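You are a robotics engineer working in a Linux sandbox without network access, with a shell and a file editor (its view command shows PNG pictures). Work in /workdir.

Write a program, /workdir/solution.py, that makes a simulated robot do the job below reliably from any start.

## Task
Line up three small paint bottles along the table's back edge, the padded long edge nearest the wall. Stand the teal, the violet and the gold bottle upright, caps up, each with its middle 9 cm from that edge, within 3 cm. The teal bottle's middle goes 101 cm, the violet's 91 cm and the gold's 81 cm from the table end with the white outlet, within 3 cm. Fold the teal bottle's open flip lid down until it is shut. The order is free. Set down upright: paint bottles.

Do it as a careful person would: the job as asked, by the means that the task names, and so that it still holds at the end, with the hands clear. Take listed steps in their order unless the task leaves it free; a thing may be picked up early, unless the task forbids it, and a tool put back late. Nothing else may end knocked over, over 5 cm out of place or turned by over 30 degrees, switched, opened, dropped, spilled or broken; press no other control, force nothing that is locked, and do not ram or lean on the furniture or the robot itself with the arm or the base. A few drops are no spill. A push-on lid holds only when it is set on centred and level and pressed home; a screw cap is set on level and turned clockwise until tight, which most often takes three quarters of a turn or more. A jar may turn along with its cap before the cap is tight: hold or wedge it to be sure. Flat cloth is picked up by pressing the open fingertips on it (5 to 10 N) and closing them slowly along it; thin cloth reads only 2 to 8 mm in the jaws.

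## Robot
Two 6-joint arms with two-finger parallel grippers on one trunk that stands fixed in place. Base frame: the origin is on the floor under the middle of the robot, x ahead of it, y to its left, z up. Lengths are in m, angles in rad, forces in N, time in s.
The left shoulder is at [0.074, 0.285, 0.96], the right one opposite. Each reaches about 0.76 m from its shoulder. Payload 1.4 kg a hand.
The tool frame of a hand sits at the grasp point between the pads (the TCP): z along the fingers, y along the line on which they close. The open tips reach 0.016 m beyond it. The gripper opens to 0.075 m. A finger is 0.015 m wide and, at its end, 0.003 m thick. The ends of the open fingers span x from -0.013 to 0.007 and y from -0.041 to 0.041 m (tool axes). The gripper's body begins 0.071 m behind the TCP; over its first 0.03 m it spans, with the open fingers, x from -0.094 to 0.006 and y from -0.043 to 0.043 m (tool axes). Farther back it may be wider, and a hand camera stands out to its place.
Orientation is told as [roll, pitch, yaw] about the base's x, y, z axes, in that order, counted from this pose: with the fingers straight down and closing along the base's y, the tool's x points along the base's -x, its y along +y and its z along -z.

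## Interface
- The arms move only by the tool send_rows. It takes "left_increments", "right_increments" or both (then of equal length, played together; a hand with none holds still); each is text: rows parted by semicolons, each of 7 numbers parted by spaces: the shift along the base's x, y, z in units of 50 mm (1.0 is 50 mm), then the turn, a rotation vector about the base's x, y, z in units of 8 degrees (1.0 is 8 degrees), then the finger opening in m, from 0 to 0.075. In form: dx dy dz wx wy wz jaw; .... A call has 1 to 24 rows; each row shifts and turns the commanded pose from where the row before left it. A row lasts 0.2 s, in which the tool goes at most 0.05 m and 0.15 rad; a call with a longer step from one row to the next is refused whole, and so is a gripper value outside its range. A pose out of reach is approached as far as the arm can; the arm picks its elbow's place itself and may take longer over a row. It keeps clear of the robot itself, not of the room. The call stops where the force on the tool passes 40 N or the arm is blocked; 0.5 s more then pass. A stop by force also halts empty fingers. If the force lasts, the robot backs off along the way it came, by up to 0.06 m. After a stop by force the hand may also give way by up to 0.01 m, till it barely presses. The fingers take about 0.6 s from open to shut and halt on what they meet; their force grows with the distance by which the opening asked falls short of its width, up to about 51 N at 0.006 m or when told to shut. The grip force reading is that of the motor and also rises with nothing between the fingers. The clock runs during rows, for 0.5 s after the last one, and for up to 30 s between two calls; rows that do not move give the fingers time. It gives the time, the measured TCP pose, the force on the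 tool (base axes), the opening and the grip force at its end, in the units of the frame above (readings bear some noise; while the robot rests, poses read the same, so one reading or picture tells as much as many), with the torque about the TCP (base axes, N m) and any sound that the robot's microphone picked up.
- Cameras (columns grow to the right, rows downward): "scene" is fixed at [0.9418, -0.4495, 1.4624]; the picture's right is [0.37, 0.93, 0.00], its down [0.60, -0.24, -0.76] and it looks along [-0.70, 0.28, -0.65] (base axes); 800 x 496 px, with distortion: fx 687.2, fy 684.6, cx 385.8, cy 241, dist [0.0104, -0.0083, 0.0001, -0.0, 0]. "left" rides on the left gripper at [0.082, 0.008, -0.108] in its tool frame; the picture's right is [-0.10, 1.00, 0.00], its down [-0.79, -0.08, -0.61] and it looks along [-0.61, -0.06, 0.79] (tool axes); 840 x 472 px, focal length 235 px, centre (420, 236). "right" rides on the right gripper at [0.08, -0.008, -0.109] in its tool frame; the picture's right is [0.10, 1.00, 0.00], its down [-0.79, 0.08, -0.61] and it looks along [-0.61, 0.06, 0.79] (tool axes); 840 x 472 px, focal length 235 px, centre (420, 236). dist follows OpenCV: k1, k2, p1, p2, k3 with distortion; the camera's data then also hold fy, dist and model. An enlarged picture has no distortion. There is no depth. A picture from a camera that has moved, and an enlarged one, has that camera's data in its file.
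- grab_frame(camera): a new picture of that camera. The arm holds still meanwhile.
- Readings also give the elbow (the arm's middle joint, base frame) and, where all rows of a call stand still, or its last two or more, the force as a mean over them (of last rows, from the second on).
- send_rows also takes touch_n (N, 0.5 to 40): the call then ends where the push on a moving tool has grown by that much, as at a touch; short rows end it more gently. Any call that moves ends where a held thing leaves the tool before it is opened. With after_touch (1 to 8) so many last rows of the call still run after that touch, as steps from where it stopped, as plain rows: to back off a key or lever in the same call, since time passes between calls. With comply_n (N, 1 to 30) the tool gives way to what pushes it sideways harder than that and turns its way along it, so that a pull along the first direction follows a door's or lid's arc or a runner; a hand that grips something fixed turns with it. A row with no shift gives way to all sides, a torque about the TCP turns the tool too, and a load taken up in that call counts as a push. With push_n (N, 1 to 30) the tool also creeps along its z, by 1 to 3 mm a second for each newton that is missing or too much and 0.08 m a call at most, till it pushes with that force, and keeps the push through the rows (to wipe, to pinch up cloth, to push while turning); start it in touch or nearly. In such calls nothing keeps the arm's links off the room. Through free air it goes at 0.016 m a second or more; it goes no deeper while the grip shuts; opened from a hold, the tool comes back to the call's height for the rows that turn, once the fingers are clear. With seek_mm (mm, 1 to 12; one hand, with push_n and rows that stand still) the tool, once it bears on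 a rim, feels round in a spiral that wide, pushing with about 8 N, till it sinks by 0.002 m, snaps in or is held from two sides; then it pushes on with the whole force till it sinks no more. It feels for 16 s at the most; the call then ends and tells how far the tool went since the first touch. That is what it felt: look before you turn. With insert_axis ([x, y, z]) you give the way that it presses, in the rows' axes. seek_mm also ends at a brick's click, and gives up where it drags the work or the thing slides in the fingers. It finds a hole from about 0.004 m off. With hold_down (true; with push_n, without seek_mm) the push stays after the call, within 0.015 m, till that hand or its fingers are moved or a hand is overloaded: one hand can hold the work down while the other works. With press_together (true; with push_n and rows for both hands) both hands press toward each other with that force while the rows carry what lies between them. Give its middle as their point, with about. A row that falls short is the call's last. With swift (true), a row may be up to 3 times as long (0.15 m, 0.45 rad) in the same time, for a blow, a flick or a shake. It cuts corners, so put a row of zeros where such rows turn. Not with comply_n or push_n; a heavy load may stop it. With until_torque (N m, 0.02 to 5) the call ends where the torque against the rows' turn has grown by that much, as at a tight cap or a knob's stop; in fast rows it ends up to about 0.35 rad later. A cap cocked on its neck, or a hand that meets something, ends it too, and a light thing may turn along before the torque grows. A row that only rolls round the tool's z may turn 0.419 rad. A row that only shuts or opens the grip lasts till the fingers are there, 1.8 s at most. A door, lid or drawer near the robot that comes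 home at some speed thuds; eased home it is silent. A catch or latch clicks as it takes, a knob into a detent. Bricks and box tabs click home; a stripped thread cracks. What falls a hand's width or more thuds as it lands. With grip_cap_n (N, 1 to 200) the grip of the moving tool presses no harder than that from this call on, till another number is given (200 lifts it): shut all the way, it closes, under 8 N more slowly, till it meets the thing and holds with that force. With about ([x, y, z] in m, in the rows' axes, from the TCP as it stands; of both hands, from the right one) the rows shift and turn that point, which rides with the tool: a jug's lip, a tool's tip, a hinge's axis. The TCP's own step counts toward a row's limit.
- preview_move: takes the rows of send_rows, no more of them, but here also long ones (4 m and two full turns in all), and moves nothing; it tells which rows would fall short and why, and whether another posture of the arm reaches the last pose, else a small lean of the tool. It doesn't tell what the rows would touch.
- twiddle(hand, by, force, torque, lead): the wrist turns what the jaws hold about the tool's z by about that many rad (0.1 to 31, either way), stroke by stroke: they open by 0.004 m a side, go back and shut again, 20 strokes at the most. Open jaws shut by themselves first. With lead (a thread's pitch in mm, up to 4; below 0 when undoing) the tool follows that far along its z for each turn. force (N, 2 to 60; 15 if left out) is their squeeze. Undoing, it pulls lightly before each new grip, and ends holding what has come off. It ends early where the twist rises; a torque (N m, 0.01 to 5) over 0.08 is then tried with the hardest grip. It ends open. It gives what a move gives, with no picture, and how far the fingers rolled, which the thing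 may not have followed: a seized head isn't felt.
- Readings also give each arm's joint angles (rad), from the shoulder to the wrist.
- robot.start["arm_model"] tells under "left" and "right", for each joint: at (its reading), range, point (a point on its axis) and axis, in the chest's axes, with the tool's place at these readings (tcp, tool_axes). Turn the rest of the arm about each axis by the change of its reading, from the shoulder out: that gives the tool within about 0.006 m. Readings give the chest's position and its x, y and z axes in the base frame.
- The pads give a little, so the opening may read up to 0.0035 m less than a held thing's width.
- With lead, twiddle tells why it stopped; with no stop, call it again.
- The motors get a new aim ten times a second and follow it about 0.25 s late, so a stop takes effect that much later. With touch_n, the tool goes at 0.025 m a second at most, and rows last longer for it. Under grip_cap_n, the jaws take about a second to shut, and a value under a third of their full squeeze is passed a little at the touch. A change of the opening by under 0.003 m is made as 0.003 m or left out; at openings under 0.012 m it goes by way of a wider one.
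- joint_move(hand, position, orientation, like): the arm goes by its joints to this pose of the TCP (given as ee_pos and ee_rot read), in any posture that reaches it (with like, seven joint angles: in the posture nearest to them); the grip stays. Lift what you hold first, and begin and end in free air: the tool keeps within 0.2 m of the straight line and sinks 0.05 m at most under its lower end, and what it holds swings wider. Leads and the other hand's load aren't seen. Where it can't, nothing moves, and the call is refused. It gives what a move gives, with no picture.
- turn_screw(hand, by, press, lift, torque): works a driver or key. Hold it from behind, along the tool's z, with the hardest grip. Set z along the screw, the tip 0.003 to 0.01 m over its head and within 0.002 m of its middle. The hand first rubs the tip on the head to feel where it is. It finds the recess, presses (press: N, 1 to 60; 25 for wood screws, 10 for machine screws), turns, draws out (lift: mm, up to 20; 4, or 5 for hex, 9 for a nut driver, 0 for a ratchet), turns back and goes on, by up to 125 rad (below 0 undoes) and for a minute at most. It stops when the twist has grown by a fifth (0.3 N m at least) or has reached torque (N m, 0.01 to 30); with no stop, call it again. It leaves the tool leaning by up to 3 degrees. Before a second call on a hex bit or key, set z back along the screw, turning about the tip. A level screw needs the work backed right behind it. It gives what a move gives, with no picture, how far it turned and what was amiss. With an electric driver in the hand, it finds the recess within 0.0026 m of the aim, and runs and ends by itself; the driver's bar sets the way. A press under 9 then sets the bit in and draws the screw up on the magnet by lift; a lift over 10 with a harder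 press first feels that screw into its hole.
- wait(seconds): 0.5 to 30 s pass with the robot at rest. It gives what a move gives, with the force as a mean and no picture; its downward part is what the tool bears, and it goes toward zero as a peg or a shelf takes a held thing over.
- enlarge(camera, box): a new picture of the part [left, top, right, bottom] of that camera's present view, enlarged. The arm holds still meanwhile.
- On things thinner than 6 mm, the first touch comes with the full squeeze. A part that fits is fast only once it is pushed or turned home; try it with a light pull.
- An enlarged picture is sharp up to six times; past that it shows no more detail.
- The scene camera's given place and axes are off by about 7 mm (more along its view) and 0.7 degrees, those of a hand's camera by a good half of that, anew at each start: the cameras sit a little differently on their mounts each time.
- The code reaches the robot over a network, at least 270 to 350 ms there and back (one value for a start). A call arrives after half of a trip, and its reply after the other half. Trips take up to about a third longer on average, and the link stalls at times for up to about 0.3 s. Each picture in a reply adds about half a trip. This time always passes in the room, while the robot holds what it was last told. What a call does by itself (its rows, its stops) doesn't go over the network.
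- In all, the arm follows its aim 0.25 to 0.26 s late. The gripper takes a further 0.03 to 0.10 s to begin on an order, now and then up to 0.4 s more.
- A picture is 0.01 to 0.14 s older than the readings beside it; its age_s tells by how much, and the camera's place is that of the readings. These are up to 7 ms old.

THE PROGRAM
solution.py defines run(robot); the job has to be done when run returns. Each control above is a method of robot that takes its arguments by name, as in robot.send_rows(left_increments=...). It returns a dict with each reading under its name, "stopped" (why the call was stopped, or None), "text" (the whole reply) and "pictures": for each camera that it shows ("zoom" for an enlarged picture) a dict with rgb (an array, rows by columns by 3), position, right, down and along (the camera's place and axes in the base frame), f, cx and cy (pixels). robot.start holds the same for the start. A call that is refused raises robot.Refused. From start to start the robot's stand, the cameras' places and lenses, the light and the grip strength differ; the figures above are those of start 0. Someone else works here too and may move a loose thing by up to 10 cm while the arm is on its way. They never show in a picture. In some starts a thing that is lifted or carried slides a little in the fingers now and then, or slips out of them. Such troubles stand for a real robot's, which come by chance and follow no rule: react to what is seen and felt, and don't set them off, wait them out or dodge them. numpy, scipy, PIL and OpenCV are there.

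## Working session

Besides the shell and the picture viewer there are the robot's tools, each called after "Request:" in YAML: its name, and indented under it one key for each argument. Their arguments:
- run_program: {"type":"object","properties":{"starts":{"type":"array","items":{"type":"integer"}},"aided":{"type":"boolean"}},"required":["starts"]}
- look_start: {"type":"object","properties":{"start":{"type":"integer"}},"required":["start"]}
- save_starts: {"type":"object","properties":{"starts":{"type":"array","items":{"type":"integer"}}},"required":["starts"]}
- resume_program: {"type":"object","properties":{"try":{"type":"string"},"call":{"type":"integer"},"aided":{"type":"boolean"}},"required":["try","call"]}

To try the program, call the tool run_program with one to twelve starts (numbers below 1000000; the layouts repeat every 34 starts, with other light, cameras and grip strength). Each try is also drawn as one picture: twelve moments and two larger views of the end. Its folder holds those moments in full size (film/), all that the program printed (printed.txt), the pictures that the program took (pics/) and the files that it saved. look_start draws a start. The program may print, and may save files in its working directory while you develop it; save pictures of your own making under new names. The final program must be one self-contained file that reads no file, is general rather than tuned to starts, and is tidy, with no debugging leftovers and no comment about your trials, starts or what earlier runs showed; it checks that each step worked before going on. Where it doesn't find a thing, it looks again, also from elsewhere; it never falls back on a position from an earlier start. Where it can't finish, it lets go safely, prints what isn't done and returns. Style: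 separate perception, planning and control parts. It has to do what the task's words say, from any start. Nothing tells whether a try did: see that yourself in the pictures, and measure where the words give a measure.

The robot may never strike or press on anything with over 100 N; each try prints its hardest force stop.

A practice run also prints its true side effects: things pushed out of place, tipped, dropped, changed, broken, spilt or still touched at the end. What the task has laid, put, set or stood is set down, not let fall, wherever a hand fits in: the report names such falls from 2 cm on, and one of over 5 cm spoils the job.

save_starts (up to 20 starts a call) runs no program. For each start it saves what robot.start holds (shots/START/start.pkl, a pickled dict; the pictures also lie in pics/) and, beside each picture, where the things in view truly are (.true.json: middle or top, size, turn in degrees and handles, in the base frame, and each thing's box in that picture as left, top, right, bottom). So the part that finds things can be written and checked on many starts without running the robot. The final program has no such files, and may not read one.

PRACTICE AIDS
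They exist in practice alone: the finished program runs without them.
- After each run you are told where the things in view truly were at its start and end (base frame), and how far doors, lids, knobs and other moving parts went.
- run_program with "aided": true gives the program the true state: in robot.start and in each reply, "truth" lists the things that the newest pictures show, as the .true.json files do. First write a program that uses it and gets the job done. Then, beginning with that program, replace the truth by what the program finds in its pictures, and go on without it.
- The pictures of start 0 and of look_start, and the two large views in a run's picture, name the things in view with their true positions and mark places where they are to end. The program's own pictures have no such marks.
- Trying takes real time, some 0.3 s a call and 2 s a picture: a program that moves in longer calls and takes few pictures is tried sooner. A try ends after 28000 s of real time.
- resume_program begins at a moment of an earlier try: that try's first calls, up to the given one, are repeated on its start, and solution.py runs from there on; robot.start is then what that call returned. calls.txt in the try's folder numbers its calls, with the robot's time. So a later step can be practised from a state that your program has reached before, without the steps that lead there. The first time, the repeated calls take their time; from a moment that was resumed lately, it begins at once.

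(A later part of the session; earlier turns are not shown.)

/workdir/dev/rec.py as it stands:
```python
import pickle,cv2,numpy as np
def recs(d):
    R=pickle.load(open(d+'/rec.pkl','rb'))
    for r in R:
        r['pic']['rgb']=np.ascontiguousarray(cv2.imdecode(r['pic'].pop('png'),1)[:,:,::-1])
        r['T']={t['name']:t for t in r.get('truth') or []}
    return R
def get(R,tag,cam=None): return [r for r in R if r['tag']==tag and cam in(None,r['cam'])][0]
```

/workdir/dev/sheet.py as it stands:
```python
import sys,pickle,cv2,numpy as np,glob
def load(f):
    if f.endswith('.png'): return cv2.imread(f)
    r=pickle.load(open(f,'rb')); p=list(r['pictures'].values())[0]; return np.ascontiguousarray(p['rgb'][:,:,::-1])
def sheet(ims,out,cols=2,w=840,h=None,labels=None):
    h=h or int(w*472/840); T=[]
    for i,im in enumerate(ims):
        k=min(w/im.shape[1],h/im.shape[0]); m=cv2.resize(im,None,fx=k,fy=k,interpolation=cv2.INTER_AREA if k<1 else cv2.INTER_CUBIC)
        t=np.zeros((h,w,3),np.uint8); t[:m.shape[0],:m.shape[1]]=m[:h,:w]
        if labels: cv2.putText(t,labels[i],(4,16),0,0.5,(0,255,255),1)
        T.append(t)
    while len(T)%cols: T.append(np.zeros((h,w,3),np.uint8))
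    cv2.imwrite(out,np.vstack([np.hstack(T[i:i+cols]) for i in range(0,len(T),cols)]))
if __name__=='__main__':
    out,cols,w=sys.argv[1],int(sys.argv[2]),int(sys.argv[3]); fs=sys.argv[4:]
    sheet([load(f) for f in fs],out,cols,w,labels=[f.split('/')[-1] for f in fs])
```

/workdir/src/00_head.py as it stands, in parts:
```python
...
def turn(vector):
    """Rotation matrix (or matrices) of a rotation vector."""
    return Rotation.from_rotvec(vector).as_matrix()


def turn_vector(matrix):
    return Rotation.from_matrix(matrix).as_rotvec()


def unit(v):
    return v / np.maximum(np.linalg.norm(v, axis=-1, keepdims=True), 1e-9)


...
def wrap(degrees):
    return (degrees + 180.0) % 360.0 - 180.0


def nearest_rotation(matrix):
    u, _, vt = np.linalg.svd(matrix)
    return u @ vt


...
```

View /workdir/my/a.png

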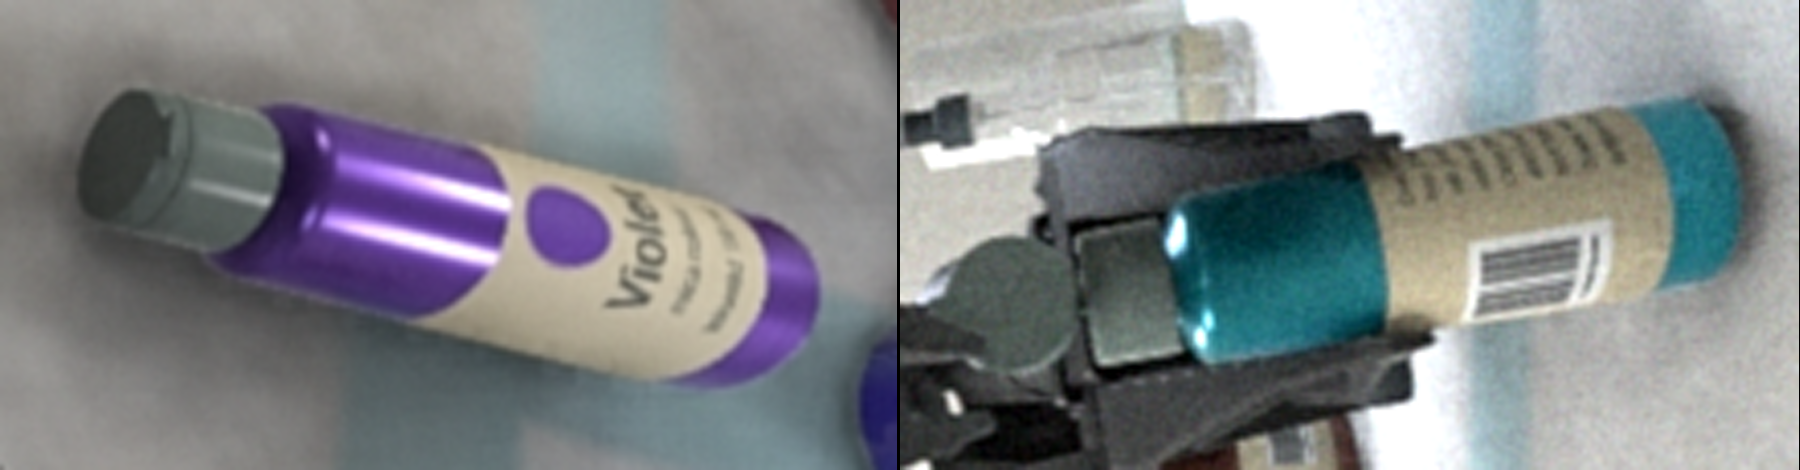

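```bash
cd /workdir; cat > src/20_view.py <<'E'


# =====================================================================================
# Perception: pictures
# =====================================================================================

# Where a hand camera sees its own gripper, in units of the focal length from the centre.
OWN_GRIPPER = np.array([[-.32, -.22], [.36, -.22], [.98, .36], [.72, 1.02], [-.72, 1.02], [-.83, .36]])


def ramp(x, low, high):
    """0 at low, 1 at high, straight in between."""
    return np.clip((x - low) / (high - low), 0.0, 1.0)


class View:
    """An undistorted picture with its camera's place."""

    def __init__(self, picture, hand=None):
        self.hand = hand
        self.origin = np.array(picture["position"], float)
        self.axes = nearest_rotation(np.array([picture[k] for k in ("right", "down", "along")]).T)
        self.focal = np.array([picture["f"], picture.get("fy", picture["f"])], float)
        self.centre = np.array([picture["cx"], picture["cy"]]) - 0.5
        self.rgb = np.ascontiguousarray(picture["rgb"], np.uint8)
        if np.any(picture.get("dist", 0)):
            matrix = np.diag([*self.focal, 1.0])
            matrix[:2, 2] = self.centre
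            self.rgb = cv2.undistort(self.rgb, matrix, np.array(picture["dist"], float))
        self.size = np.array(self.rgb.shape[1::-1])

    def project(self, points):
        """Pixels of points; those behind the camera land far outside."""
        local = (points - self.origin) @ self.axes
        depth = local[..., 2:]
        return np.where(depth > 0.005, local[..., :2] / np.maximum(depth, 0.005) * self.focal + self.centre, -1e4)

    def rays(self, pixels):
        flat = (pixels - self.centre) / self.focal
        return unit(np.concatenate([flat, np.ones_like(flat[..., :1])], -1)) @ self.axes.T

    def on_level(self, pixels, height):
        """Where the pixels' rays meet a level plane; nan for those that don't."""
        rays = self.rays(pixels)
        with np.errstate(divide="ignore", invalid="ignore"):
            reach = (height - self.origin[2]) / rays[..., 2:]
        return self.origin + np.where(reach > 0, reach, np.nan) * rays

    def sample(self, image, points, outside=0.0):
        """The image's values at the points' pixels."""
        pixels = self.project(points).astype(np.float32).reshape(-1, 2)
        count, width = len(pixels), 1024
        grid = np.pad(pixels, ((0, -count % width), (0, 0))).reshape(-1, width, 2)
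        values = cv2.remap(image, grid, None, cv2.INTER_LINEAR, borderValue=(outside,) * 4)
        return values.reshape(-1, *image.shape[2:])[:count].reshape(points.shape[:-1] + image.shape[2:])

    def open_sight(self):
        """1 where the picture shows the room, 0 where it may show the camera's own gripper."""
        mask = np.ones(self.rgb.shape[:2], np.float32)
        if self.hand:
            cv2.fillPoly(mask, [np.int32(OWN_GRIPPER * self.focal + self.centre)], 0)
        return mask

    def segments(self, shortest=18):
        """Straight edges as pairs of pixels."""
        grey = np.uint8(255 * (cv2.cvtColor(self.rgb, cv2.COLOR_RGB2GRAY) / 255) ** 0.6)
        found = cv2.createLineSegmentDetector(cv2.LSD_REFINE_STD, 0.8, 0.6, 1.5).detect(grey)[0]
        ends = np.zeros((0, 2, 2)) if found is None else found.reshape(-1, 2, 2).astype(float)
        column, row = np.int32(np.clip(ends.mean(1), 0, self.size - 1)).T
        long_enough = np.linalg.norm(ends[:, 0] - ends[:, 1], axis=1) > shortest
        return ends[long_enough & (self.open_sight()[row, column] > 0)]

    def misalignment(self, spread):
        """The turn that makes the room's straight edges run along the base's axes, with its
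        information matrix. spread is how large a turn is to be expected."""
        ends = self.segments()
        if len(ends) < 3:
            return np.zeros(3), np.eye(3) / spread ** 2
        length = np.linalg.norm(ends[:, 0] - ends[:, 1], axis=1)
        normals = unit(np.cross(self.rays(ends[:, 0]), self.rays(ends[:, 1])))
        noise = np.radians(0.15) + 0.5 / length
        trials = np.array(list(itertools.product(np.linspace(-2, 2, 17) * spread, repeat=3)))
        off = np.abs(normals + np.cross(trials[:, None], normals)).min(2)
        votes = np.exp(-0.5 * off ** 2 / (noise ** 2 + (0.1 * spread) ** 2)) @ length
        correction = trials[np.argmax(votes * np.exp(-0.5 * (trials ** 2).sum(1) / (4 * spread) ** 2))]
        for tolerance in [2] * 4 + [1] * 8:
            turned = normals @ turn(correction).T
            direction = np.eye(3)[np.abs(turned).argmin(1)]
            off = (turned * direction).sum(1)
            weight = noise ** -2 / (1 + (off / (tolerance * noise)) ** 2) ** 2
            slope = np.cross(turned, direction)
            information = (slope.T * weight) @ slope + np.eye(3) / spread ** 2
            step = np.linalg.solve(information, (slope.T * weight) @ off + correction / spread ** 2)
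            correction = turn_vector(turn(-step) @ turn(correction))
        return correction, information
E
cat > dev/data.py <<'E'
"""dev: cached views with truth"""
import sys,os,pickle,json,glob,numpy as np,cv2
sys.path.insert(0,'/workdir/dev')
from rec import recs
from sheet import sheet
np.set_printoptions(precision=3,suppress=True,linewidth=200)
def src(upto='99'):
    g={'__name__':'sol'}
    import types; m=types.ModuleType('sol'); sys.modules['sol']=m
    for f in sorted(glob.glob('/workdir/src/*.py')):
        if os.path.basename(f)[:2]<=upto: exec(compile(open(f).read(),f,'exec'),m.__dict__)
    return m
def truth_axis(T,n):
    if n+' paint bottle' not in T: return None
    t=T[n+' paint bottle']; c=np.array(t['centre'])
    if n+' bottle cap' not in T: return None
    d=np.array(T[n+' bottle cap']['centre'])-c
    if not 0.04<np.linalg.norm(d)<0.047: return None
    if t['tilt']>=88 and abs(c[2]-0.7785)<0.002:
        y=np.radians(t['yaw']+90); e=np.array([np.cos(y),np.sin(y),0])
        if e@d>0.043: d=e
    if t['tilt']==0: d=np.array([0,0,1.])
    return c,d/np.linalg.norm(d)
def old():
    out=[]
    for s in (0,2,4,5,6,7):
        T={}
        for r in recs('/workdir/runs/008_start%d'%s):
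            T={**T,**r['T']}; out.append(dict(start=s,tag=r['tag'],cam=r['cam'],pic=r['pic'],st=r['st'],T=r['T'],TT=T))
    return out
def shots():
    out=[]
    for s in range(34):
        st=pickle.load(open('/workdir/shots/%d/start.pkl'%s,'rb')); TT={}; o=[]
        for c in ('scene','left','right'):
            T=json.load(open('/workdir/shots/%d/pics/000_%s.true.json'%(s,c))); T=T if isinstance(T,list) else T['things']
            T={t['name']:t for t in T}; TT.update(T); o.append(dict(start=s,tag='start',cam=c,pic=st['pictures'][c],st=st,T=T,TT=TT))
        out+=o
    return out
E
cat > /tmp/c1.py <<'E'
import sys; sys.path.insert(0,'/workdir/dev')
from data import *
S=src(); D=shots()
print(D[0]['pic'].keys(), {k:v for k,v in D[0]['pic'].items() if k!='rgb'})
ims=[];L=[]
for d in D:
    if d['cam']!='scene' and d['start']<12: ims.append(d['pic']['rgb'][:,:,::-1]); L.append('%d %s'%(d['start'],d['cam']))
sheet(ims,'/workdir/my/a.png',6,320,labels=L)
for d in D[::3]: print(d['start'],d['st']['left_ee_pos'],d['st']['right_ee_pos'],end=' | ')
E
python /tmp/c1.py
```

```text
dict_keys(['position', 'right', 'down', 'along', 'f', 'cx', 'cy', 'fy', 'dist', 'model', 'age_s', 'rgb']) {'position': array([ 0.942, -0.45 ,  1.462]), 'right': array([0.373, 0.928, 0.   ]), 'down': array([ 0.605, -0.243, -0.758]), 'along': array([-0.704,  0.283, -0.652]), 'f': 687.2, 'cx': 385.8, 'cy': 241.0, 'fy': 684.6, 'dist': array([ 0.01 , -0.008,  0.   , -0.   ,  0.   ]), 'model': 'radial', 'age_s': 0.045}
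0 [0.2701, 0.0302, 0.9511] [0.2145, -0.5077, 0.9958] | 1 [0.3131, 0.1209, 0.9506] [0.3542, -0.1745, 0.9503] | 2 [0.2691, 0.0452, 0.9512] [0.3388, -0.2059, 0.9509] | 3 [0.2712, 0.0371, 0.9508] [0.3494, -0.2729, 0.9502] | 4 [0.3246, 0.0757, 0.9511] [0.3264, -0.2238, 0.9499] | 5 [0.2572, 0.0922, 1.0092] [0.2368, -0.4901, 0.9887] | 6 [0.2642, 0.0699, 0.9837] [0.2889, -0.2687, 0.9495] | 7 [0.2593, 0.0825, 0.9867] [0.348, -0.1886, 0.9503] | 8 [0.2664, 0.0653, 0.9879] [0.3286, -0.2204, 0.95] | 9 [0.2695, 0.0533, 0.9516] [0.3222, -0.2264, 0.9501] | 10 [0.2654, 0.0685, 1.0086] [0.3519, -0.1794, 0.9501] | 11 [0.3241, 0.0827, 0.951] [0.2367, -0.4897, 1.0059] | 12 [0.2698, 0.0385, 0.9511] [0.3141, -0.2383, 1.0259] | 13 [0.2625, 0.0724, 0.9718] [0.3188, -0.2346, 0.9903] | 14 [0.2681, 0.0443, 0.9508] [0.2363, -0.4894, 1.0092] | 15 [0.2662, 0.0646, 0.9938] [0.3081, -0.2454, 1.0262] | 16 [0.2529, 0.0999, 1.0191] [0.2775, -0.1881, 1.0264] | 17 [0.2622, 0.0711, 1.0026] [0.2736, -0.1926, 1.0196] | 18 [0.3223, 0.0847, 0.9512] [0.24, -0.4879, 0.9877] | 19 [0.3238, 0.0786, 0.951] [0.3136, -0.2379, 0.9507] | 20 [0.3105, 0.121, 0.9743] [0.3476, -0.1895, 0.9503] | 21 [0.3238, 0.0822, 0.9509] [0.2365, -0.4906, 0.9759] | 22 [0.26, 0.0867, 1.0098] [0.3215, -0.2301, 0.9758] | 23 [0.3122, 0.1157, 0.9865] [0.3422, -0.1978, 0.9501] | 24 [0.3266, 0.0731, 0.951] [0.3414, -0.1995, 0.9747] | 25 [0.3268, 0.0726, 0.9509] [0.2366, -0.49, 1.0157] | 26 [0.3145, 0.1105, 0.9766] [0.3201, -0.2321, 1.0129] | 27 [0.269, 0.0532, 0.9504] [0.3483, -0.1853, 0.9504] | 28 [0.3193, 0.0939, 0.9508] [0.3587, -0.2607, 0.9501] | 29 [0.3219, 0.0863, 0.9507] [0.3404, -0.2035, 0.9506] | 30 [0.2572, 0.0953, 1.0161] [0.2897, -0.1681, 1.0217] | 31 [0.3243, 0.0822, 0.9509] [0.3189, -0.2342, 0.9499] | 32 [0.2667, 0.0535, 0.9764] [0.2369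, -0.49, 0.9972] | 33 [0.3233, 0.086, 0.951] [0.2372, -0.4896, 0.9935] | 
```

View /workdir/my/a.png

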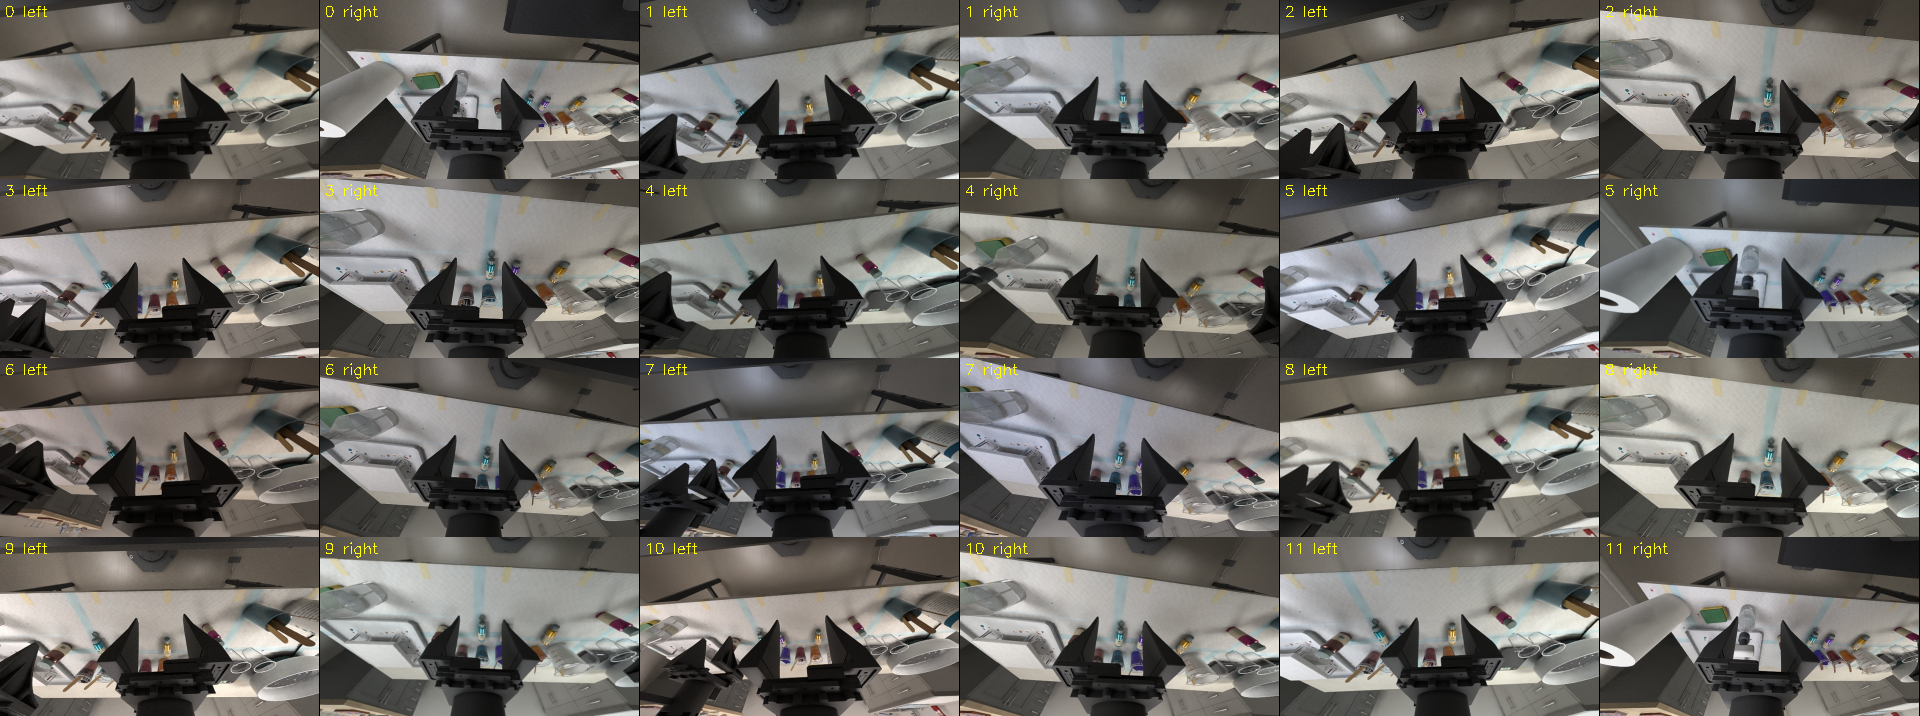

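```bash
cd /workdir; cat > src/22_bottle.py <<'E'


# =====================================================================================
# Perception: bottles
# =====================================================================================

PAINT, LABEL, CAP = range(3)
PAINT_HUE = {"teal": 188.0, "violet": 270.0, "gold": 40.0}
LABEL_SPAN = (0.009, 0.049)
SHOULDER = 0.077


def balanced(view):
    """The picture with the bright, nearly grey things below the camera made white (1, 1, 1)."""
    rgb = cv2.GaussianBlur(view.rgb.astype(np.float32), (0, 0), 0.7) + 3.0
    rows, columns = np.mgrid[2:view.size[1]:4, 2:view.size[0]:4]
    below = view.rays(np.stack([columns, rows], -1))[..., 2] < -0.3
    pixels = rgb[rows, columns]
    pale = np.ptp(pixels, axis=-1) < 0.3 * pixels.max(-1)
    pixels = pixels[pale & below] if (pale & below).sum() > 200 else pixels.reshape(-1, 3)
    brightness = pixels.sum(1)
    return rgb / np.median(pixels[brightness >= np.percentile(brightness, 70)], axis=0)


def evidence(view, colour):
    """For each pixel, from -1 to 1: how much it looks like paint, label and cap."""
    hue, saturation, value = cv2.split(cv2.cvtColor(balanced(view), cv2.COLOR_RGB2HSV))
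    paint = ramp(np.abs(wrap(hue - PAINT_HUE[colour])), 25, 15) * ramp(saturation, 0.35, 0.5)
    label = ramp(np.abs(wrap(hue - 42)), 25, 15) * ramp(saturation, 0.1, 0.17) * ramp(saturation, 0.5, 0.35)
    cap = ramp(np.abs(wrap(hue - 150)), 80, 50) * ramp(saturation, 0.02, 0.06) * ramp(saturation, 0.3, 0.2) * ramp(value, 0.85, 0.7)
    return [np.float32(2 * part - 1) for part in (paint, label, cap)]


class Surface:
    """Points on the bottle's skin, to be laid over a picture at many trial poses at once."""

    def __init__(self, spacing, around, top=LENGTH):
        outline = [(0, 0, PAINT), (0, 0.015, PAINT), (0.0015, RADIUS, PAINT), (LABEL_SPAN[0], RADIUS, LABEL),
                   (LABEL_SPAN[1], RADIUS, PAINT), (SHOULDER, RADIUS, PAINT), (SHOULDER + 0.004, 0.0145, PAINT),
                   (0.084, 0.009, None), (0.084, CAP_RADIUS, CAP), (top, CAP_RADIUS, CAP), (top, 0, None)]
        rings = []
        for (h0, r0, part), (h1, r1, _) in zip(outline, outline[1:]):
            span = np.hypot(h1 - h0, r1 - r0)
            count = int(np.ceil(span / spacing))
            for t in (np.arange(count) + 0.5) / count if part is not None else ():
                rings.append((h0 + t * (h1 - h0), r0 + t * (r1 - r0), (r0 - r1) / span, (h1 - h0) / span,
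                              span / count, part))
        height, radius, along, outward, width, part = np.repeat(np.array(rings), around, axis=0).T
        angle = 2 * np.pi * ((np.arange(len(part)) % around) + 0.618 * (np.arange(len(part)) // around)) / around
        self.points = np.float32([radius * np.cos(angle), radius * np.sin(angle), height - MIDDLE]).T
        self.normals = np.float32([outward * np.cos(angle), outward * np.sin(angle), along]).T
        self.areas = np.float32(width * 2 * np.pi * radius / around)
        self.parts = [part == k for k in (PAINT, LABEL, CAP)]
        self.screens = [(top - 1e-4 - MIDDLE, CAP_RADIUS, part == PAINT), (0.092 - MIDDLE, CAP_RADIUS, part == PAINT),
                        (SHOULDER - MIDDLE, RADIUS, part == CAP)]

    def overlay(self, view, middles, axes):
        """The points at each pose, and how many pixels each of them covers."""
        to_camera = view.origin - middles
        up = (to_camera * axes).sum(-1)
        across = to_camera - up[:, None] * axes
        frames = np.stack([unit(across), np.cross(axes, unit(across)), axes], 1)
        sight = np.float32([np.linalg.norm(across, axis=1), 0 * up, up]).T[:, None] - self.points
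        cover = np.maximum(np.einsum("knj,nj->kn", sight, self.normals), 0)
        cover *= self.areas * view.focal[0] ** 2 / np.einsum("knj,knj->kn", sight, sight) ** 1.5
        for height, radius, hidden in self.screens:
            points, rays = self.points[hidden], sight[:, hidden]
            reach = (height - points[:, 2]) / (rays[..., 2] + 1e-9)
            miss = np.hypot(points[:, 0] + reach * rays[..., 0], points[:, 1] + reach * rays[..., 1])
            cover[:, hidden] *= np.where((reach > 0) & (reach < 1), ramp(miss, radius - 5e-4, radius + 5e-4), 1)
        return middles[:, None] + self.points @ frames, cover

    def match(self, view, maps, middles, axes):
        """For each pose and part: the evidence that it covers, and the pixels that it covers."""
        points, cover = self.overlay(view, middles, axes)
        sums = [(view.sample(image, points[:, part]) * cover[:, part]).sum(1) for image, part in zip(maps, self.parts)]
        return np.stack(sums, 1), np.stack([cover[:, part].sum(1) for part in self.parts], 1)


def climb(score, start, spread, rounds=12, count=60):
    """Maximises a score that takes many parameter rows at once, by the cross-entropy method."""
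    random = np.random.default_rng(0)
    mean, shape = np.array(start, float), np.diag(np.square(spread))
    for _ in range(rounds):
        steps = random.standard_normal((count // 2, len(mean))) @ np.linalg.cholesky(shape).T
        steps = np.vstack([steps, -steps])
        best = steps[np.argsort(-score(mean + steps))[:count // 6]]
        mean = mean + best.mean(0)
        shape = 0.3 * shape + 0.7 * best.T @ best / len(best)
    return mean
E
cat > /tmp/c2.py <<'E'
import sys,time; sys.path.insert(0,'/workdir/dev')
from data import *
S=src(); D=old()+shots()
surf=S.Surface(0.002,28); out=[]
t0=time.time()
for d in D:
    if d['tag'].startswith(('end','carry','grip','down','at_','after')): continue
    v=S.View(d['pic'],None if d['cam']=='scene' else d['cam'])
    w,I=v.misalignment(np.radians(1 if d['cam']=='scene' else 4)); v.axes=S.turn(w)@v.axes
    B=S.balanced(v)
    for n in ('teal','violet','gold'):
        a=truth_axis(d['T'],n)
        if a is None: continue
        c,ax=a; uv=v.project(c)
        if not(30<uv[0]<v.size[0]-30 and 30<uv[1]<v.size[1]-30) or v.open_sight()[int(uv[1]),int(uv[0])]==0: continue
        M=S.evidence(v,n)
        f=lambda P: surf.match(v,M,c+P,np.tile(ax,(len(P),1)))[0].sum(1)
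        p=S.climb(f,np.zeros(3),[0.01]*3,10,48)
        sm,cv=surf.match(v,M,(c+p)[None],ax[None]); pts,cover=surf.overlay(v,(c+p)[None],ax[None])
        out.append(dict(start=d['start'],tag=d['tag'],cam=d['cam'],n=n,p=p,w=w,I=I,q=(sm/cv)[0],px=cv.sum(),rgb=v.sample(B,pts[0]),cover=cover[0],dist=np.linalg.norm(c-v.origin)))
print(len(out),time.time()-t0)
pickle.dump(out,open('/tmp/c2.pkl','wb'))
E
python /tmp/c2.py; cat > /tmp/c3.py <<'E'
import sys,time; sys.path.insert(0,'/workdir/dev')
from data import *
S=src(); O=pickle.load(open('/tmp/c2.pkl','rb')); surf=S.Surface(0.002,28)
for n in ('teal','violet','gold'):
    o=[x for x in O if x['n']==n]; print(n,len(o),np.percentile([x['q'] for x in o],[5,25,50,75],axis=0).round(2).tolist())
    o=[x for x in o if x['q'][0]>0.2 and x['q'][1]>0]
    for k,nm in enumerate(('paint','label','cap')):
        P=[];M=[]
        for x in o:
            m=surf.parts[k]&(x['cover']>0.6*np.percentile(x['cover'],85)); 
            if m.sum()<5: continue
            P.append(x['rgb'][m]); M.append(np.median(x['rgb'][m],0))
        for nm2,A in ((nm,np.vstack(P)),(' med',np.array(M))):
            h=cv2.cvtColor(np.float32(A)[None],cv2.COLOR_RGB2HSV)[0]; c=np.median(h[:,0]); h[:,0]=c+S.wrap(h[:,0]-c)
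            print('  ',nm2,np.percentile(h,[2,10,50,90,98],axis=0).T.round(2).tolist())
E
python /tmp/c3.py
```

```text
309 51.18028283119202
teal 86 [[0.06, -0.19, 0.49], [0.33, 0.03, 0.74], [0.46, 0.17, 0.8], [0.55, 0.31, 0.87]]
   paint [[81.92, 176.27, 188.53, 190.82, 192.79], [0.07, 0.17, 0.59, 0.76, 0.85], [0.3, 0.38, 0.54, 0.9, 1.28]]
    med [[184.53, 186.23, 187.67, 189.6, 190.34], [0.47, 0.51, 0.57, 0.64, 0.66], [0.38, 0.45, 0.55, 0.62, 0.64]]
   label [[35.14, 38.0, 42.47, 167.42, 189.28], [0.05, 0.09, 0.18, 0.22, 0.61], [0.42, 0.52, 0.79, 1.01, 1.11]]
    med [[37.13, 41.16, 47.66, 55.9, 59.83], [0.08, 0.09, 0.13, 0.16, 0.17], [0.46, 0.57, 0.78, 0.91, 0.94]]
   cap [[138.75, 151.21, 166.82, 187.14, 195.79], [0.05, 0.07, 0.1, 0.15, 0.39], [0.26, 0.32, 0.45, 0.69, 0.84]]
    med [[151.29, 158.72, 168.78, 177.57, 185.98], [0.08, 0.08, 0.1, 0.13, 0.17], [0.32, 0.39, 0.45, 0.58, 0.61]]
violet 104 [[-0.09, -0.6, 0.44], [0.24, -0.11, 0.62], [0.35, 0.22, 0.71], [0.48, 0.42, 0.81]]
   paint [[211.85, 261.15, 264.8, 274.5, 368.71], [0.08, 0.17, 0.54, 0.62, 0.66], [0.32, 0.4, 0.58, 0.88, 1.17]]
    med [[263.02, 263.75, 265.5, 267.41, 268.08], [0.45, 0.46, 0.53, 0.58, 0.6], [0.4, 0.45, 0.61, 0.65, 0.7]]
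   label [[-95.2, -76.99, 39.06, 42.92, 45.7], [0.08, 0.12, 0.18, 0.24, 0.57], [0.42, 0.52, 0.82, 1.02, 1.1]]
    med [[23.07, 26.57, 31.33, 37.03, 39.98], [0.1, 0.13, 0.15, 0.18, 0.2], [0.45, 0.51, 0.83, 0.95, 0.98]]
   cap [[124.24, 142.41, 161.85, 217.51, 260.37], [0.04, 0.06, 0.08, 0.11, 0.41], [0.26, 0.33, 0.5, 0.65, 0.76]]
    med [[151.39, 157.37, 167.94, 194.58, 231.43], [0.05, 0.06, 0.08, 0.09, 0.13], [0.35, 0.41, 0.51, 0.57, 0.59]]
gold 119 [[0.31, -0.05, 0.21], [0.47, 0.5, 0.53], [0.58, 0.66, 0.6], [0.68, 0.75, 0.72]]
   paint [[34.18, 36.51, 38.83, 41.37, 79.74], [0.08, 0.36, 0.66, 0.8, 0.87], [0.35, 0.45, 0.68, 0.98, 1.27]]
    med [[34.87, 36.18, 38.19, 39.96, 40.79], [0.53, 0.58, 0.68, 0.74, 0.77], [0.48, 0.53, 0.69, 0.77, 0.81]]
   label [[33.18, 37.39, 40.03, 43.26, 47.0], [0.05, 0.15, 0.2, 0.35, 0.68], [0.4, 0.52, 0.82, 1.05, 1.13]]
    med [[32.94, 34.66, 38.67, 43.22, 45.63], [0.16, 0.19, 0.24, 0.27, 0.29], [0.52, 0.56, 0.85, 0.99, 1.04]]
   cap [[40.79, 77.38, 153.38, 173.95, 189.73], [0.04, 0.05, 0.08, 0.11, 0.4], [0.26, 0.31, 0.49, 0.64, 0.79]]
    med [[69.37, 81.21, 133.2, 161.85, 173.74], [0.04, 0.05, 0.07, 0.09, 0.1], [0.34, 0.4, 0.49, 0.58, 0.62]]
```

```bash
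cd /workdir; python - <<'E'
import re
s=open('src/22_bottle.py').read()
a=s.index('def evidence'); b=s.index('class Surface')
s=s[:a]+'''def evidence(view, colour):
    """For each pixel, from -1 to 1: how much it looks like that paint, like label and like cap."""
    rgb = balanced(view)
    hue, saturation, value = cv2.split(cv2.cvtColor(rgb, cv2.COLOR_RGB2HSV))
    red, green, blue = cv2.split(cv2.GaussianBlur(rgb, (0, 0), 0.9))
    warmth, greenness = (red - blue) / green, 1 - (red + blue) / (2 * green)
    paint = ramp(np.abs(wrap(hue - PAINT_HUE[colour])), 20, 10) * ramp(saturation, 0.25, 0.45)
    label = ramp(np.abs(wrap(hue - 41)), 24, 14) * ramp(saturation, 0.08, 0.15) * ramp(saturation, 0.48, 0.34)
    cap = ramp(greenness, 0.01, 0.04) * ramp(np.abs(warmth + 0.04), 0.16, 0.1) * ramp(value, 0.9, 0.72)
    glint = ramp(value, 1.15, 1.3)
    parts = np.maximum(paint, 0.5 * glint), label * ramp(value, 0.2, 0.4), cap * ramp(value, 0.12, 0.22)
    return [np.float32(2 * part - 1) for part in parts]


'''+s[b:]
s=s.replace('"violet": 270.0, "gold": 40.0','"violet": 266.0, "gold": 39.0')
open('src/22_bottle.py','w').write(s)
E
cat >> dev/data.py <<'E'
def draw_bottle(S,v,im,c,ax,k=1,o=(0,0),col=(0,0,255),top=0.103):
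    e1=S.unit(np.cross(ax,[0.3,0.2,0.9])); e2=np.cross(ax,e1); t=np.linspace(0,2*np.pi,40)
    for h,r in((0.0,.0155),(S.LABEL_SPAN[0],.0165),(S.LABEL_SPAN[1],.0165),(S.SHOULDER,.0165),(.084,.013),(top,.013)):
        P=c+ax*(h-.048)+r*(np.cos(t)[:,None]*e1+np.sin(t)[:,None]*e2)
        vis=(((v.origin-P)*(P-c-ax*(h-.048))).sum(1)>0)|(h==top and (v.origin-c)@ax>top-.048)
        uv=(v.project(P)+.5-o)*k-.5
        for i in range(39):
            if vis[i]: cv2.line(im,tuple(np.int32(uv[i]*16)),tuple(np.int32(uv[i+1]*16)),col,1,cv2.LINE_AA,4)
def crop(S,v,im,c,ax,size=300,pad=1.3,**kw):
    uv=v.project(np.array([c-.05*ax,c+.058*ax])); m=uv.mean(0); r=max(np.abs(uv-m).max(),0.03*v.focal[0]/np.linalg.norm(c-v.origin))*pad+4
    k=size/(2*r); o=m+.5-r
    out=cv2.warpAffine(im,np.array([[k,0,(.5-o[0])*k-.5],[0,k,(.5-o[1])*k-.5]]),(size,size),flags=cv2.INTER_LINEAR)
    draw_bottle(S,v,out,c,ax,k,o,**kw); return out
E
cat > /tmp/c4.py <<'E'
import sys,time; sys.path.insert(0,'/workdir/dev')
from data import *
S=src(); D=old(); surf={n:S.Surface(0.002,28,0.099 if n=='teal' else 0.103) for n in S.PAINT_HUE}; ims=[];L=[]
sel=[(0,'aim0_gold','gold'),(2,'aim1_teal','teal'),(4,'aim0_violet','violet'),(5,'far_gold','gold'),(6,'off_violet','violet'),(7,'off_teal','teal'),(7,'aim1_gold','gold'),(5,'aim1_violet','violet'),(4,'far_teal','teal'),(0,'carry3_violet','violet'),(5,'grip_gold','gold'),(6,'down_teal','teal')]
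for s,tag,n in sel:
    d=[d for d in D if d['start']==s and d['tag']==tag][0]
    v=S.View(d['pic'],d['cam']); w,I=v.misalignment(np.radians(4)); v.axes=S.turn(w)@v.axes
    c,ax=truth_axis(d['T'],n); M=S.evidence(v,n)
    f=lambda P: surf[n].match(v,M,c+P,np.tile(ax,(len(P),1)))[0].sum(1)
    p=S.climb(f,np.zeros(3),[0.01]*3,12,60); print(s,tag,p*1e3)
    kw=dict(top=0.099 if n=='teal' else 0.103)
    ims.append(crop(S,v,np.uint8(np.clip(S.balanced(v)*200,0,255))[:,:,::-1].copy(),c+p,ax,**kw)); ims.append(crop(S,v,np.uint8(127.5*(np.dstack(M)+1)),c+p,ax,col=(255,255,255),**kw)); L+=[tag,'']
sheet(ims,'/workdir/my/a.png',6,300,300,labels=L)
E
python /tmp/c4.py
```

```text
0 aim0_gold [-1.513 -7.255 -6.943]
2 aim1_teal [-1.483  5.339  0.234]
4 aim0_violet [12.019 -8.578 -3.93 ]
5 far_gold [ -1.86  -13.128  -8.267]
6 off_violet [-0.085  0.234 -9.275]
7 off_teal [10.041 -3.562 -0.092]
7 aim1_gold [ 6.033 -0.504 -7.902]
5 aim1_violet [ 8.58  -2.716 -6.387]
4 far_teal [ 14.683  -2.677 -14.905]
0 carry3_violet [-6.387 11.208 -7.91 ]
5 grip_gold [  0.113 -11.527  -2.816]
6 down_teal [-1.599 -0.834 -8.853]
```

View /workdir/my/a.png

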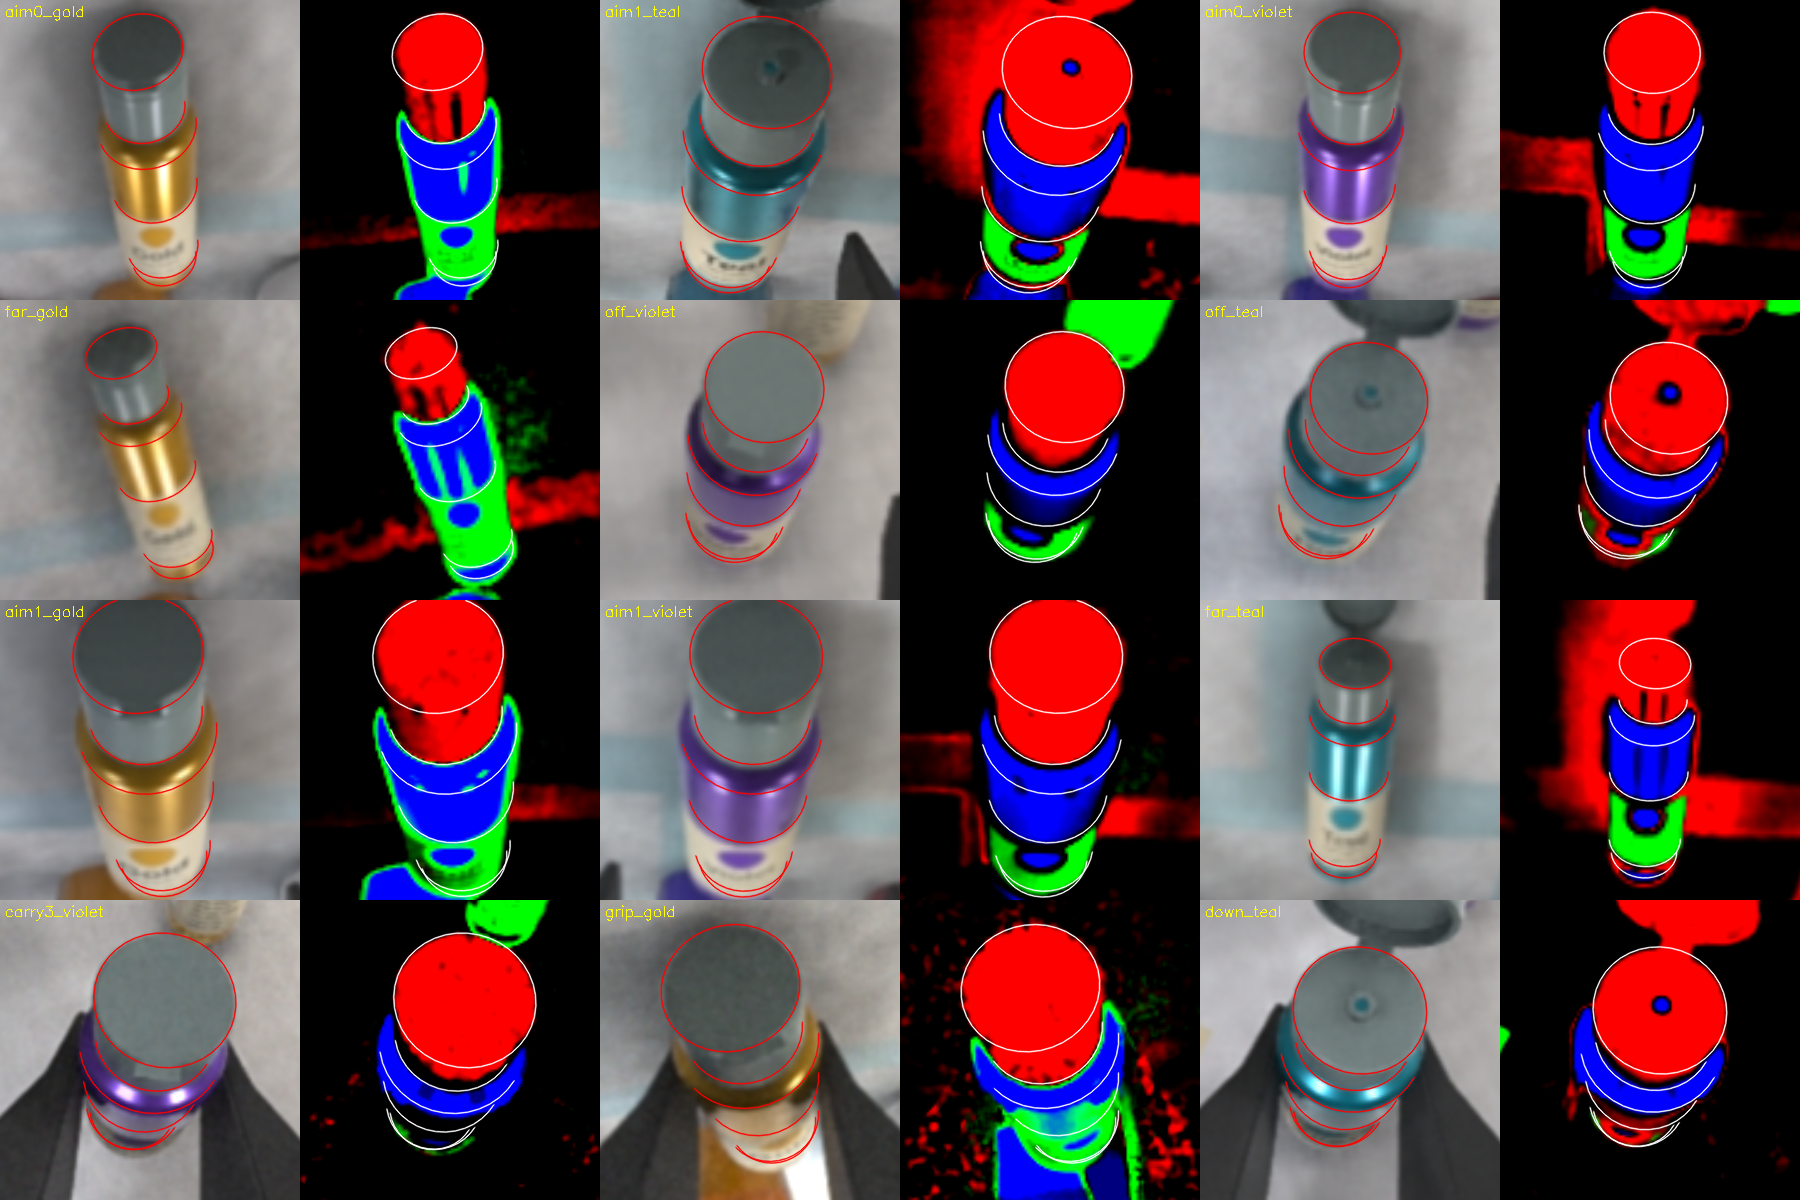

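```bash
cd /workdir; cat > /tmp/c5.py <<'E'
import sys,time; sys.path.insert(0,'/workdir/dev')
from data import *
S=src(); D=old(); surf={n:S.Surface(0.002,28,0.099 if n=='teal' else 0.103) for n in S.PAINT_HUE}; out=[]
S.PAINT_HUE['berry']=330; surf['berry']=surf['gold']
for d in D:
    if d['cam']=='scene': continue
    v=S.View(d['pic'],d['cam']); w,I=v.misalignment(np.radians(4)); v.axes=S.turn(w)@v.axes
    Bs=[]
    for n in ('teal','violet','gold','berry'):
        a=truth_axis(d['T'],n)
        if a is None: continue
        c,ax=a; uv=v.project(c)
        if not(20<uv[0]<v.size[0]-20 and 20<uv[1]<v.size[1]-20) or (v.open_sight()[int(uv[1]),int(uv[0])]==0 and not d['tag'].endswith(n)): continue
        M=S.evidence(v,n)
        f=lambda P,M=M,c=c,ax=ax,n=n: surf[n].match(v,M,c+P,np.tile(ax,(len(P),1)))
        p=S.climb(lambda P:f(P)[0].sum(1),np.zeros(3),[0.01]*3,12,48); sm,cv=f(p[None])
        if sm.sum()/cv.sum()>0.25: Bs.append((n,f,p,cv.sum(),np.linalg.norm(c-v.origin),S.unit(c-v.origin)))
    p=None
    if Bs: p=S.climb(lambda P:sum(f(P)[0].sum(1)/np.sqrt(cv) for _,f,_,cv,_,_ in Bs),np.median([b[2] for b in Bs],0),[0.004]*3,10,48)
    out.append(dict(start=d['start'],tag=d['tag'],cam=d['cam'],w=w,I=I,p=p,single=[(b[0],b[2],b[4],b[5]) for b in Bs],st=d['st'],o=v.origin))
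pickle.dump(out,open('/tmp/c5.pkl','wb'))
for o in out:
    if o['start'] in(4,) and o['cam']=='right': print(o['start'],o['tag'].ljust(14),np.degrees(o['w']).round(1),None if o['p'] is None else (-o['p']*1e3).round(0),[(n[0],round(d,2),round((p-o['p'])@u*1e3)) for n,p,d,u in o['single']],np.round(o['st'][o['cam']+'_joint angles'],1))
E
python /tmp/c5.py | sed 's/np.float64//g'
```

```text
4 over           [ 0.4  0.9 -1.9] [-8.  0.  6.] [('g', (0.72), 14), ('b', (0.78), 24)] [-0.2 -0.3  0.   1.7  1.3  1.5 -0.2]
4 far_violet     [-0.7 -0.3 -2.2] [-6.  3.  2.] [('t', (0.36), 12), ('v', (0.36), 14), ('b', (0.45), 10)] [0.6 0.4 0.  1.4 0.9 1.9 0.6]
4 aim0_violet    [-0.6 -0.2 -3.5] [-7.  9.  1.] [('t', (0.23), 9), ('v', (0.23), 7)] [0.6 0.6 0.  1.6 0.3 1.9 0.4]
4 aim1_violet    [-0.6 -0.1 -3.5] [-7.  8.  2.] [('t', (0.19), 8), ('v', (0.18), 6)] [0.5 0.7 0.  1.6 0.2 1.9 0.4]
4 at_violet      [-0.2  0.3 -3.8] [-5.  6.  2.] [('t', (0.16), 8), ('v', (0.14), 6)] [0.5 0.9 0.  1.5 0.1 1.9 0.3]
4 grip_violet    [ 3.   0.3 -2.2] [-8.  1.  3.] [('t', (0.16), 4), ('v', (0.14), 1)] [0.5 0.9 0.  1.5 0.1 1.9 0.3]
4 carry0_violet  [-0.5  0.1 -2.7] [-6.  2.  0.] [('t', (0.18), 7), ('v', (0.14), 3)] [0.5 0.8 0.  1.6 0.1 1.9 0.4]
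4 carry3_violet  [-2.7  1.2 -1.4] [4. 1. 5.] [('v', (0.15), -3), ('g', (0.22), 16)] [0.4 0.8 0.  1.7 0.6 0.7 1.7]
4 down_violet    [-2.8  0.7 -1.4] [4. 1. 3.] [('v', (0.15), 0), ('g', (0.2), 6)] [0.4 0.9 0.  1.7 0.5 0.7 1.7]
4 off_violet     [-3.   0.2 -0.7] [2. 1. 9.] [('v', (0.21), -1), ('g', (0.26), 13)] [0.3 0.8 0.  1.6 0.8 0.7 1.5]
4 far_teal       [-0.4  0.1 -2.2] [-7.  2.  4.] [('t', (0.36), 13), ('v', (0.31), 8), ('g', (0.37), 3)] [0.4 0.2 0.  1.7 0.8 1.8 0.4]
4 aim0_teal      [ 0.1  0.4 -2.2] [-13.   5.   7.] [('t', (0.22), 0)] [0.4 0.4 0.  1.9 0.2 1.8 0.2]
4 aim1_teal      [ 0.2  0.4 -3.1] [-9.  7.  3.] [('t', (0.18), 0)] [0.3 0.5 0.  1.9 0.  1.8 0.2]
4 at_teal        [ 2.3  1.4 -2.2] [40. 10. -8.] [('t', (0.15), 1)] [ 0.3  0.7  0.   1.8 -0.1  1.8  0.2]
4 grip_teal      [-0.4 -0.1  0.9] [36.  7. -7.] [('t', (0.15), 0)] [ 0.3  0.7  0.   1.8 -0.1  1.8  0.2]
4 carry0_teal    [-0.3  0.2 -2.1] [-9.  2.  3.] [('t', (0.15), 0)] [ 0.3  0.6  0.   1.9 -0.   1.8  0.2]
4 carry3_teal    [-2.6  0.4 -0.5] [4. 2. 8.] [('t', (0.15), -1), ('v', (0.22), 16)] [0.1 0.8 0.  1.6 0.9 0.7 1.3]
4 down_teal      [-2.2  1.5 -0.9] [5. 1. 5.] [('t', (0.15), 1), ('v', (0.2), 10)] [0.1 0.9 0.  1.7 0.8 0.7 1.3]
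4 lid            [-2.3  1.3 -0.7] [ 5. -6. 11.] [('v', (0.2), 0)] [0.1 0.9 0.  1.7 0.9 0.7 1.3]
4 off_teal       [-2.5  0.5 -0.1] [ 3.  1. 12.] [('t', (0.22), -1), ('v', (0.27), 22)] [0.  0.8 0.  1.5 1.2 0.7 1.1]
4 final          [-0.5  0.  -2.1] [-7.  0.  5.] [('t', (0.37), 32), ('v', (0.42), 15), ('g', (0.48), 10), ('b', (0.65), 19)] [ 0.3 -0.2  0.   1.8  1.1  1.7  0.3]
```

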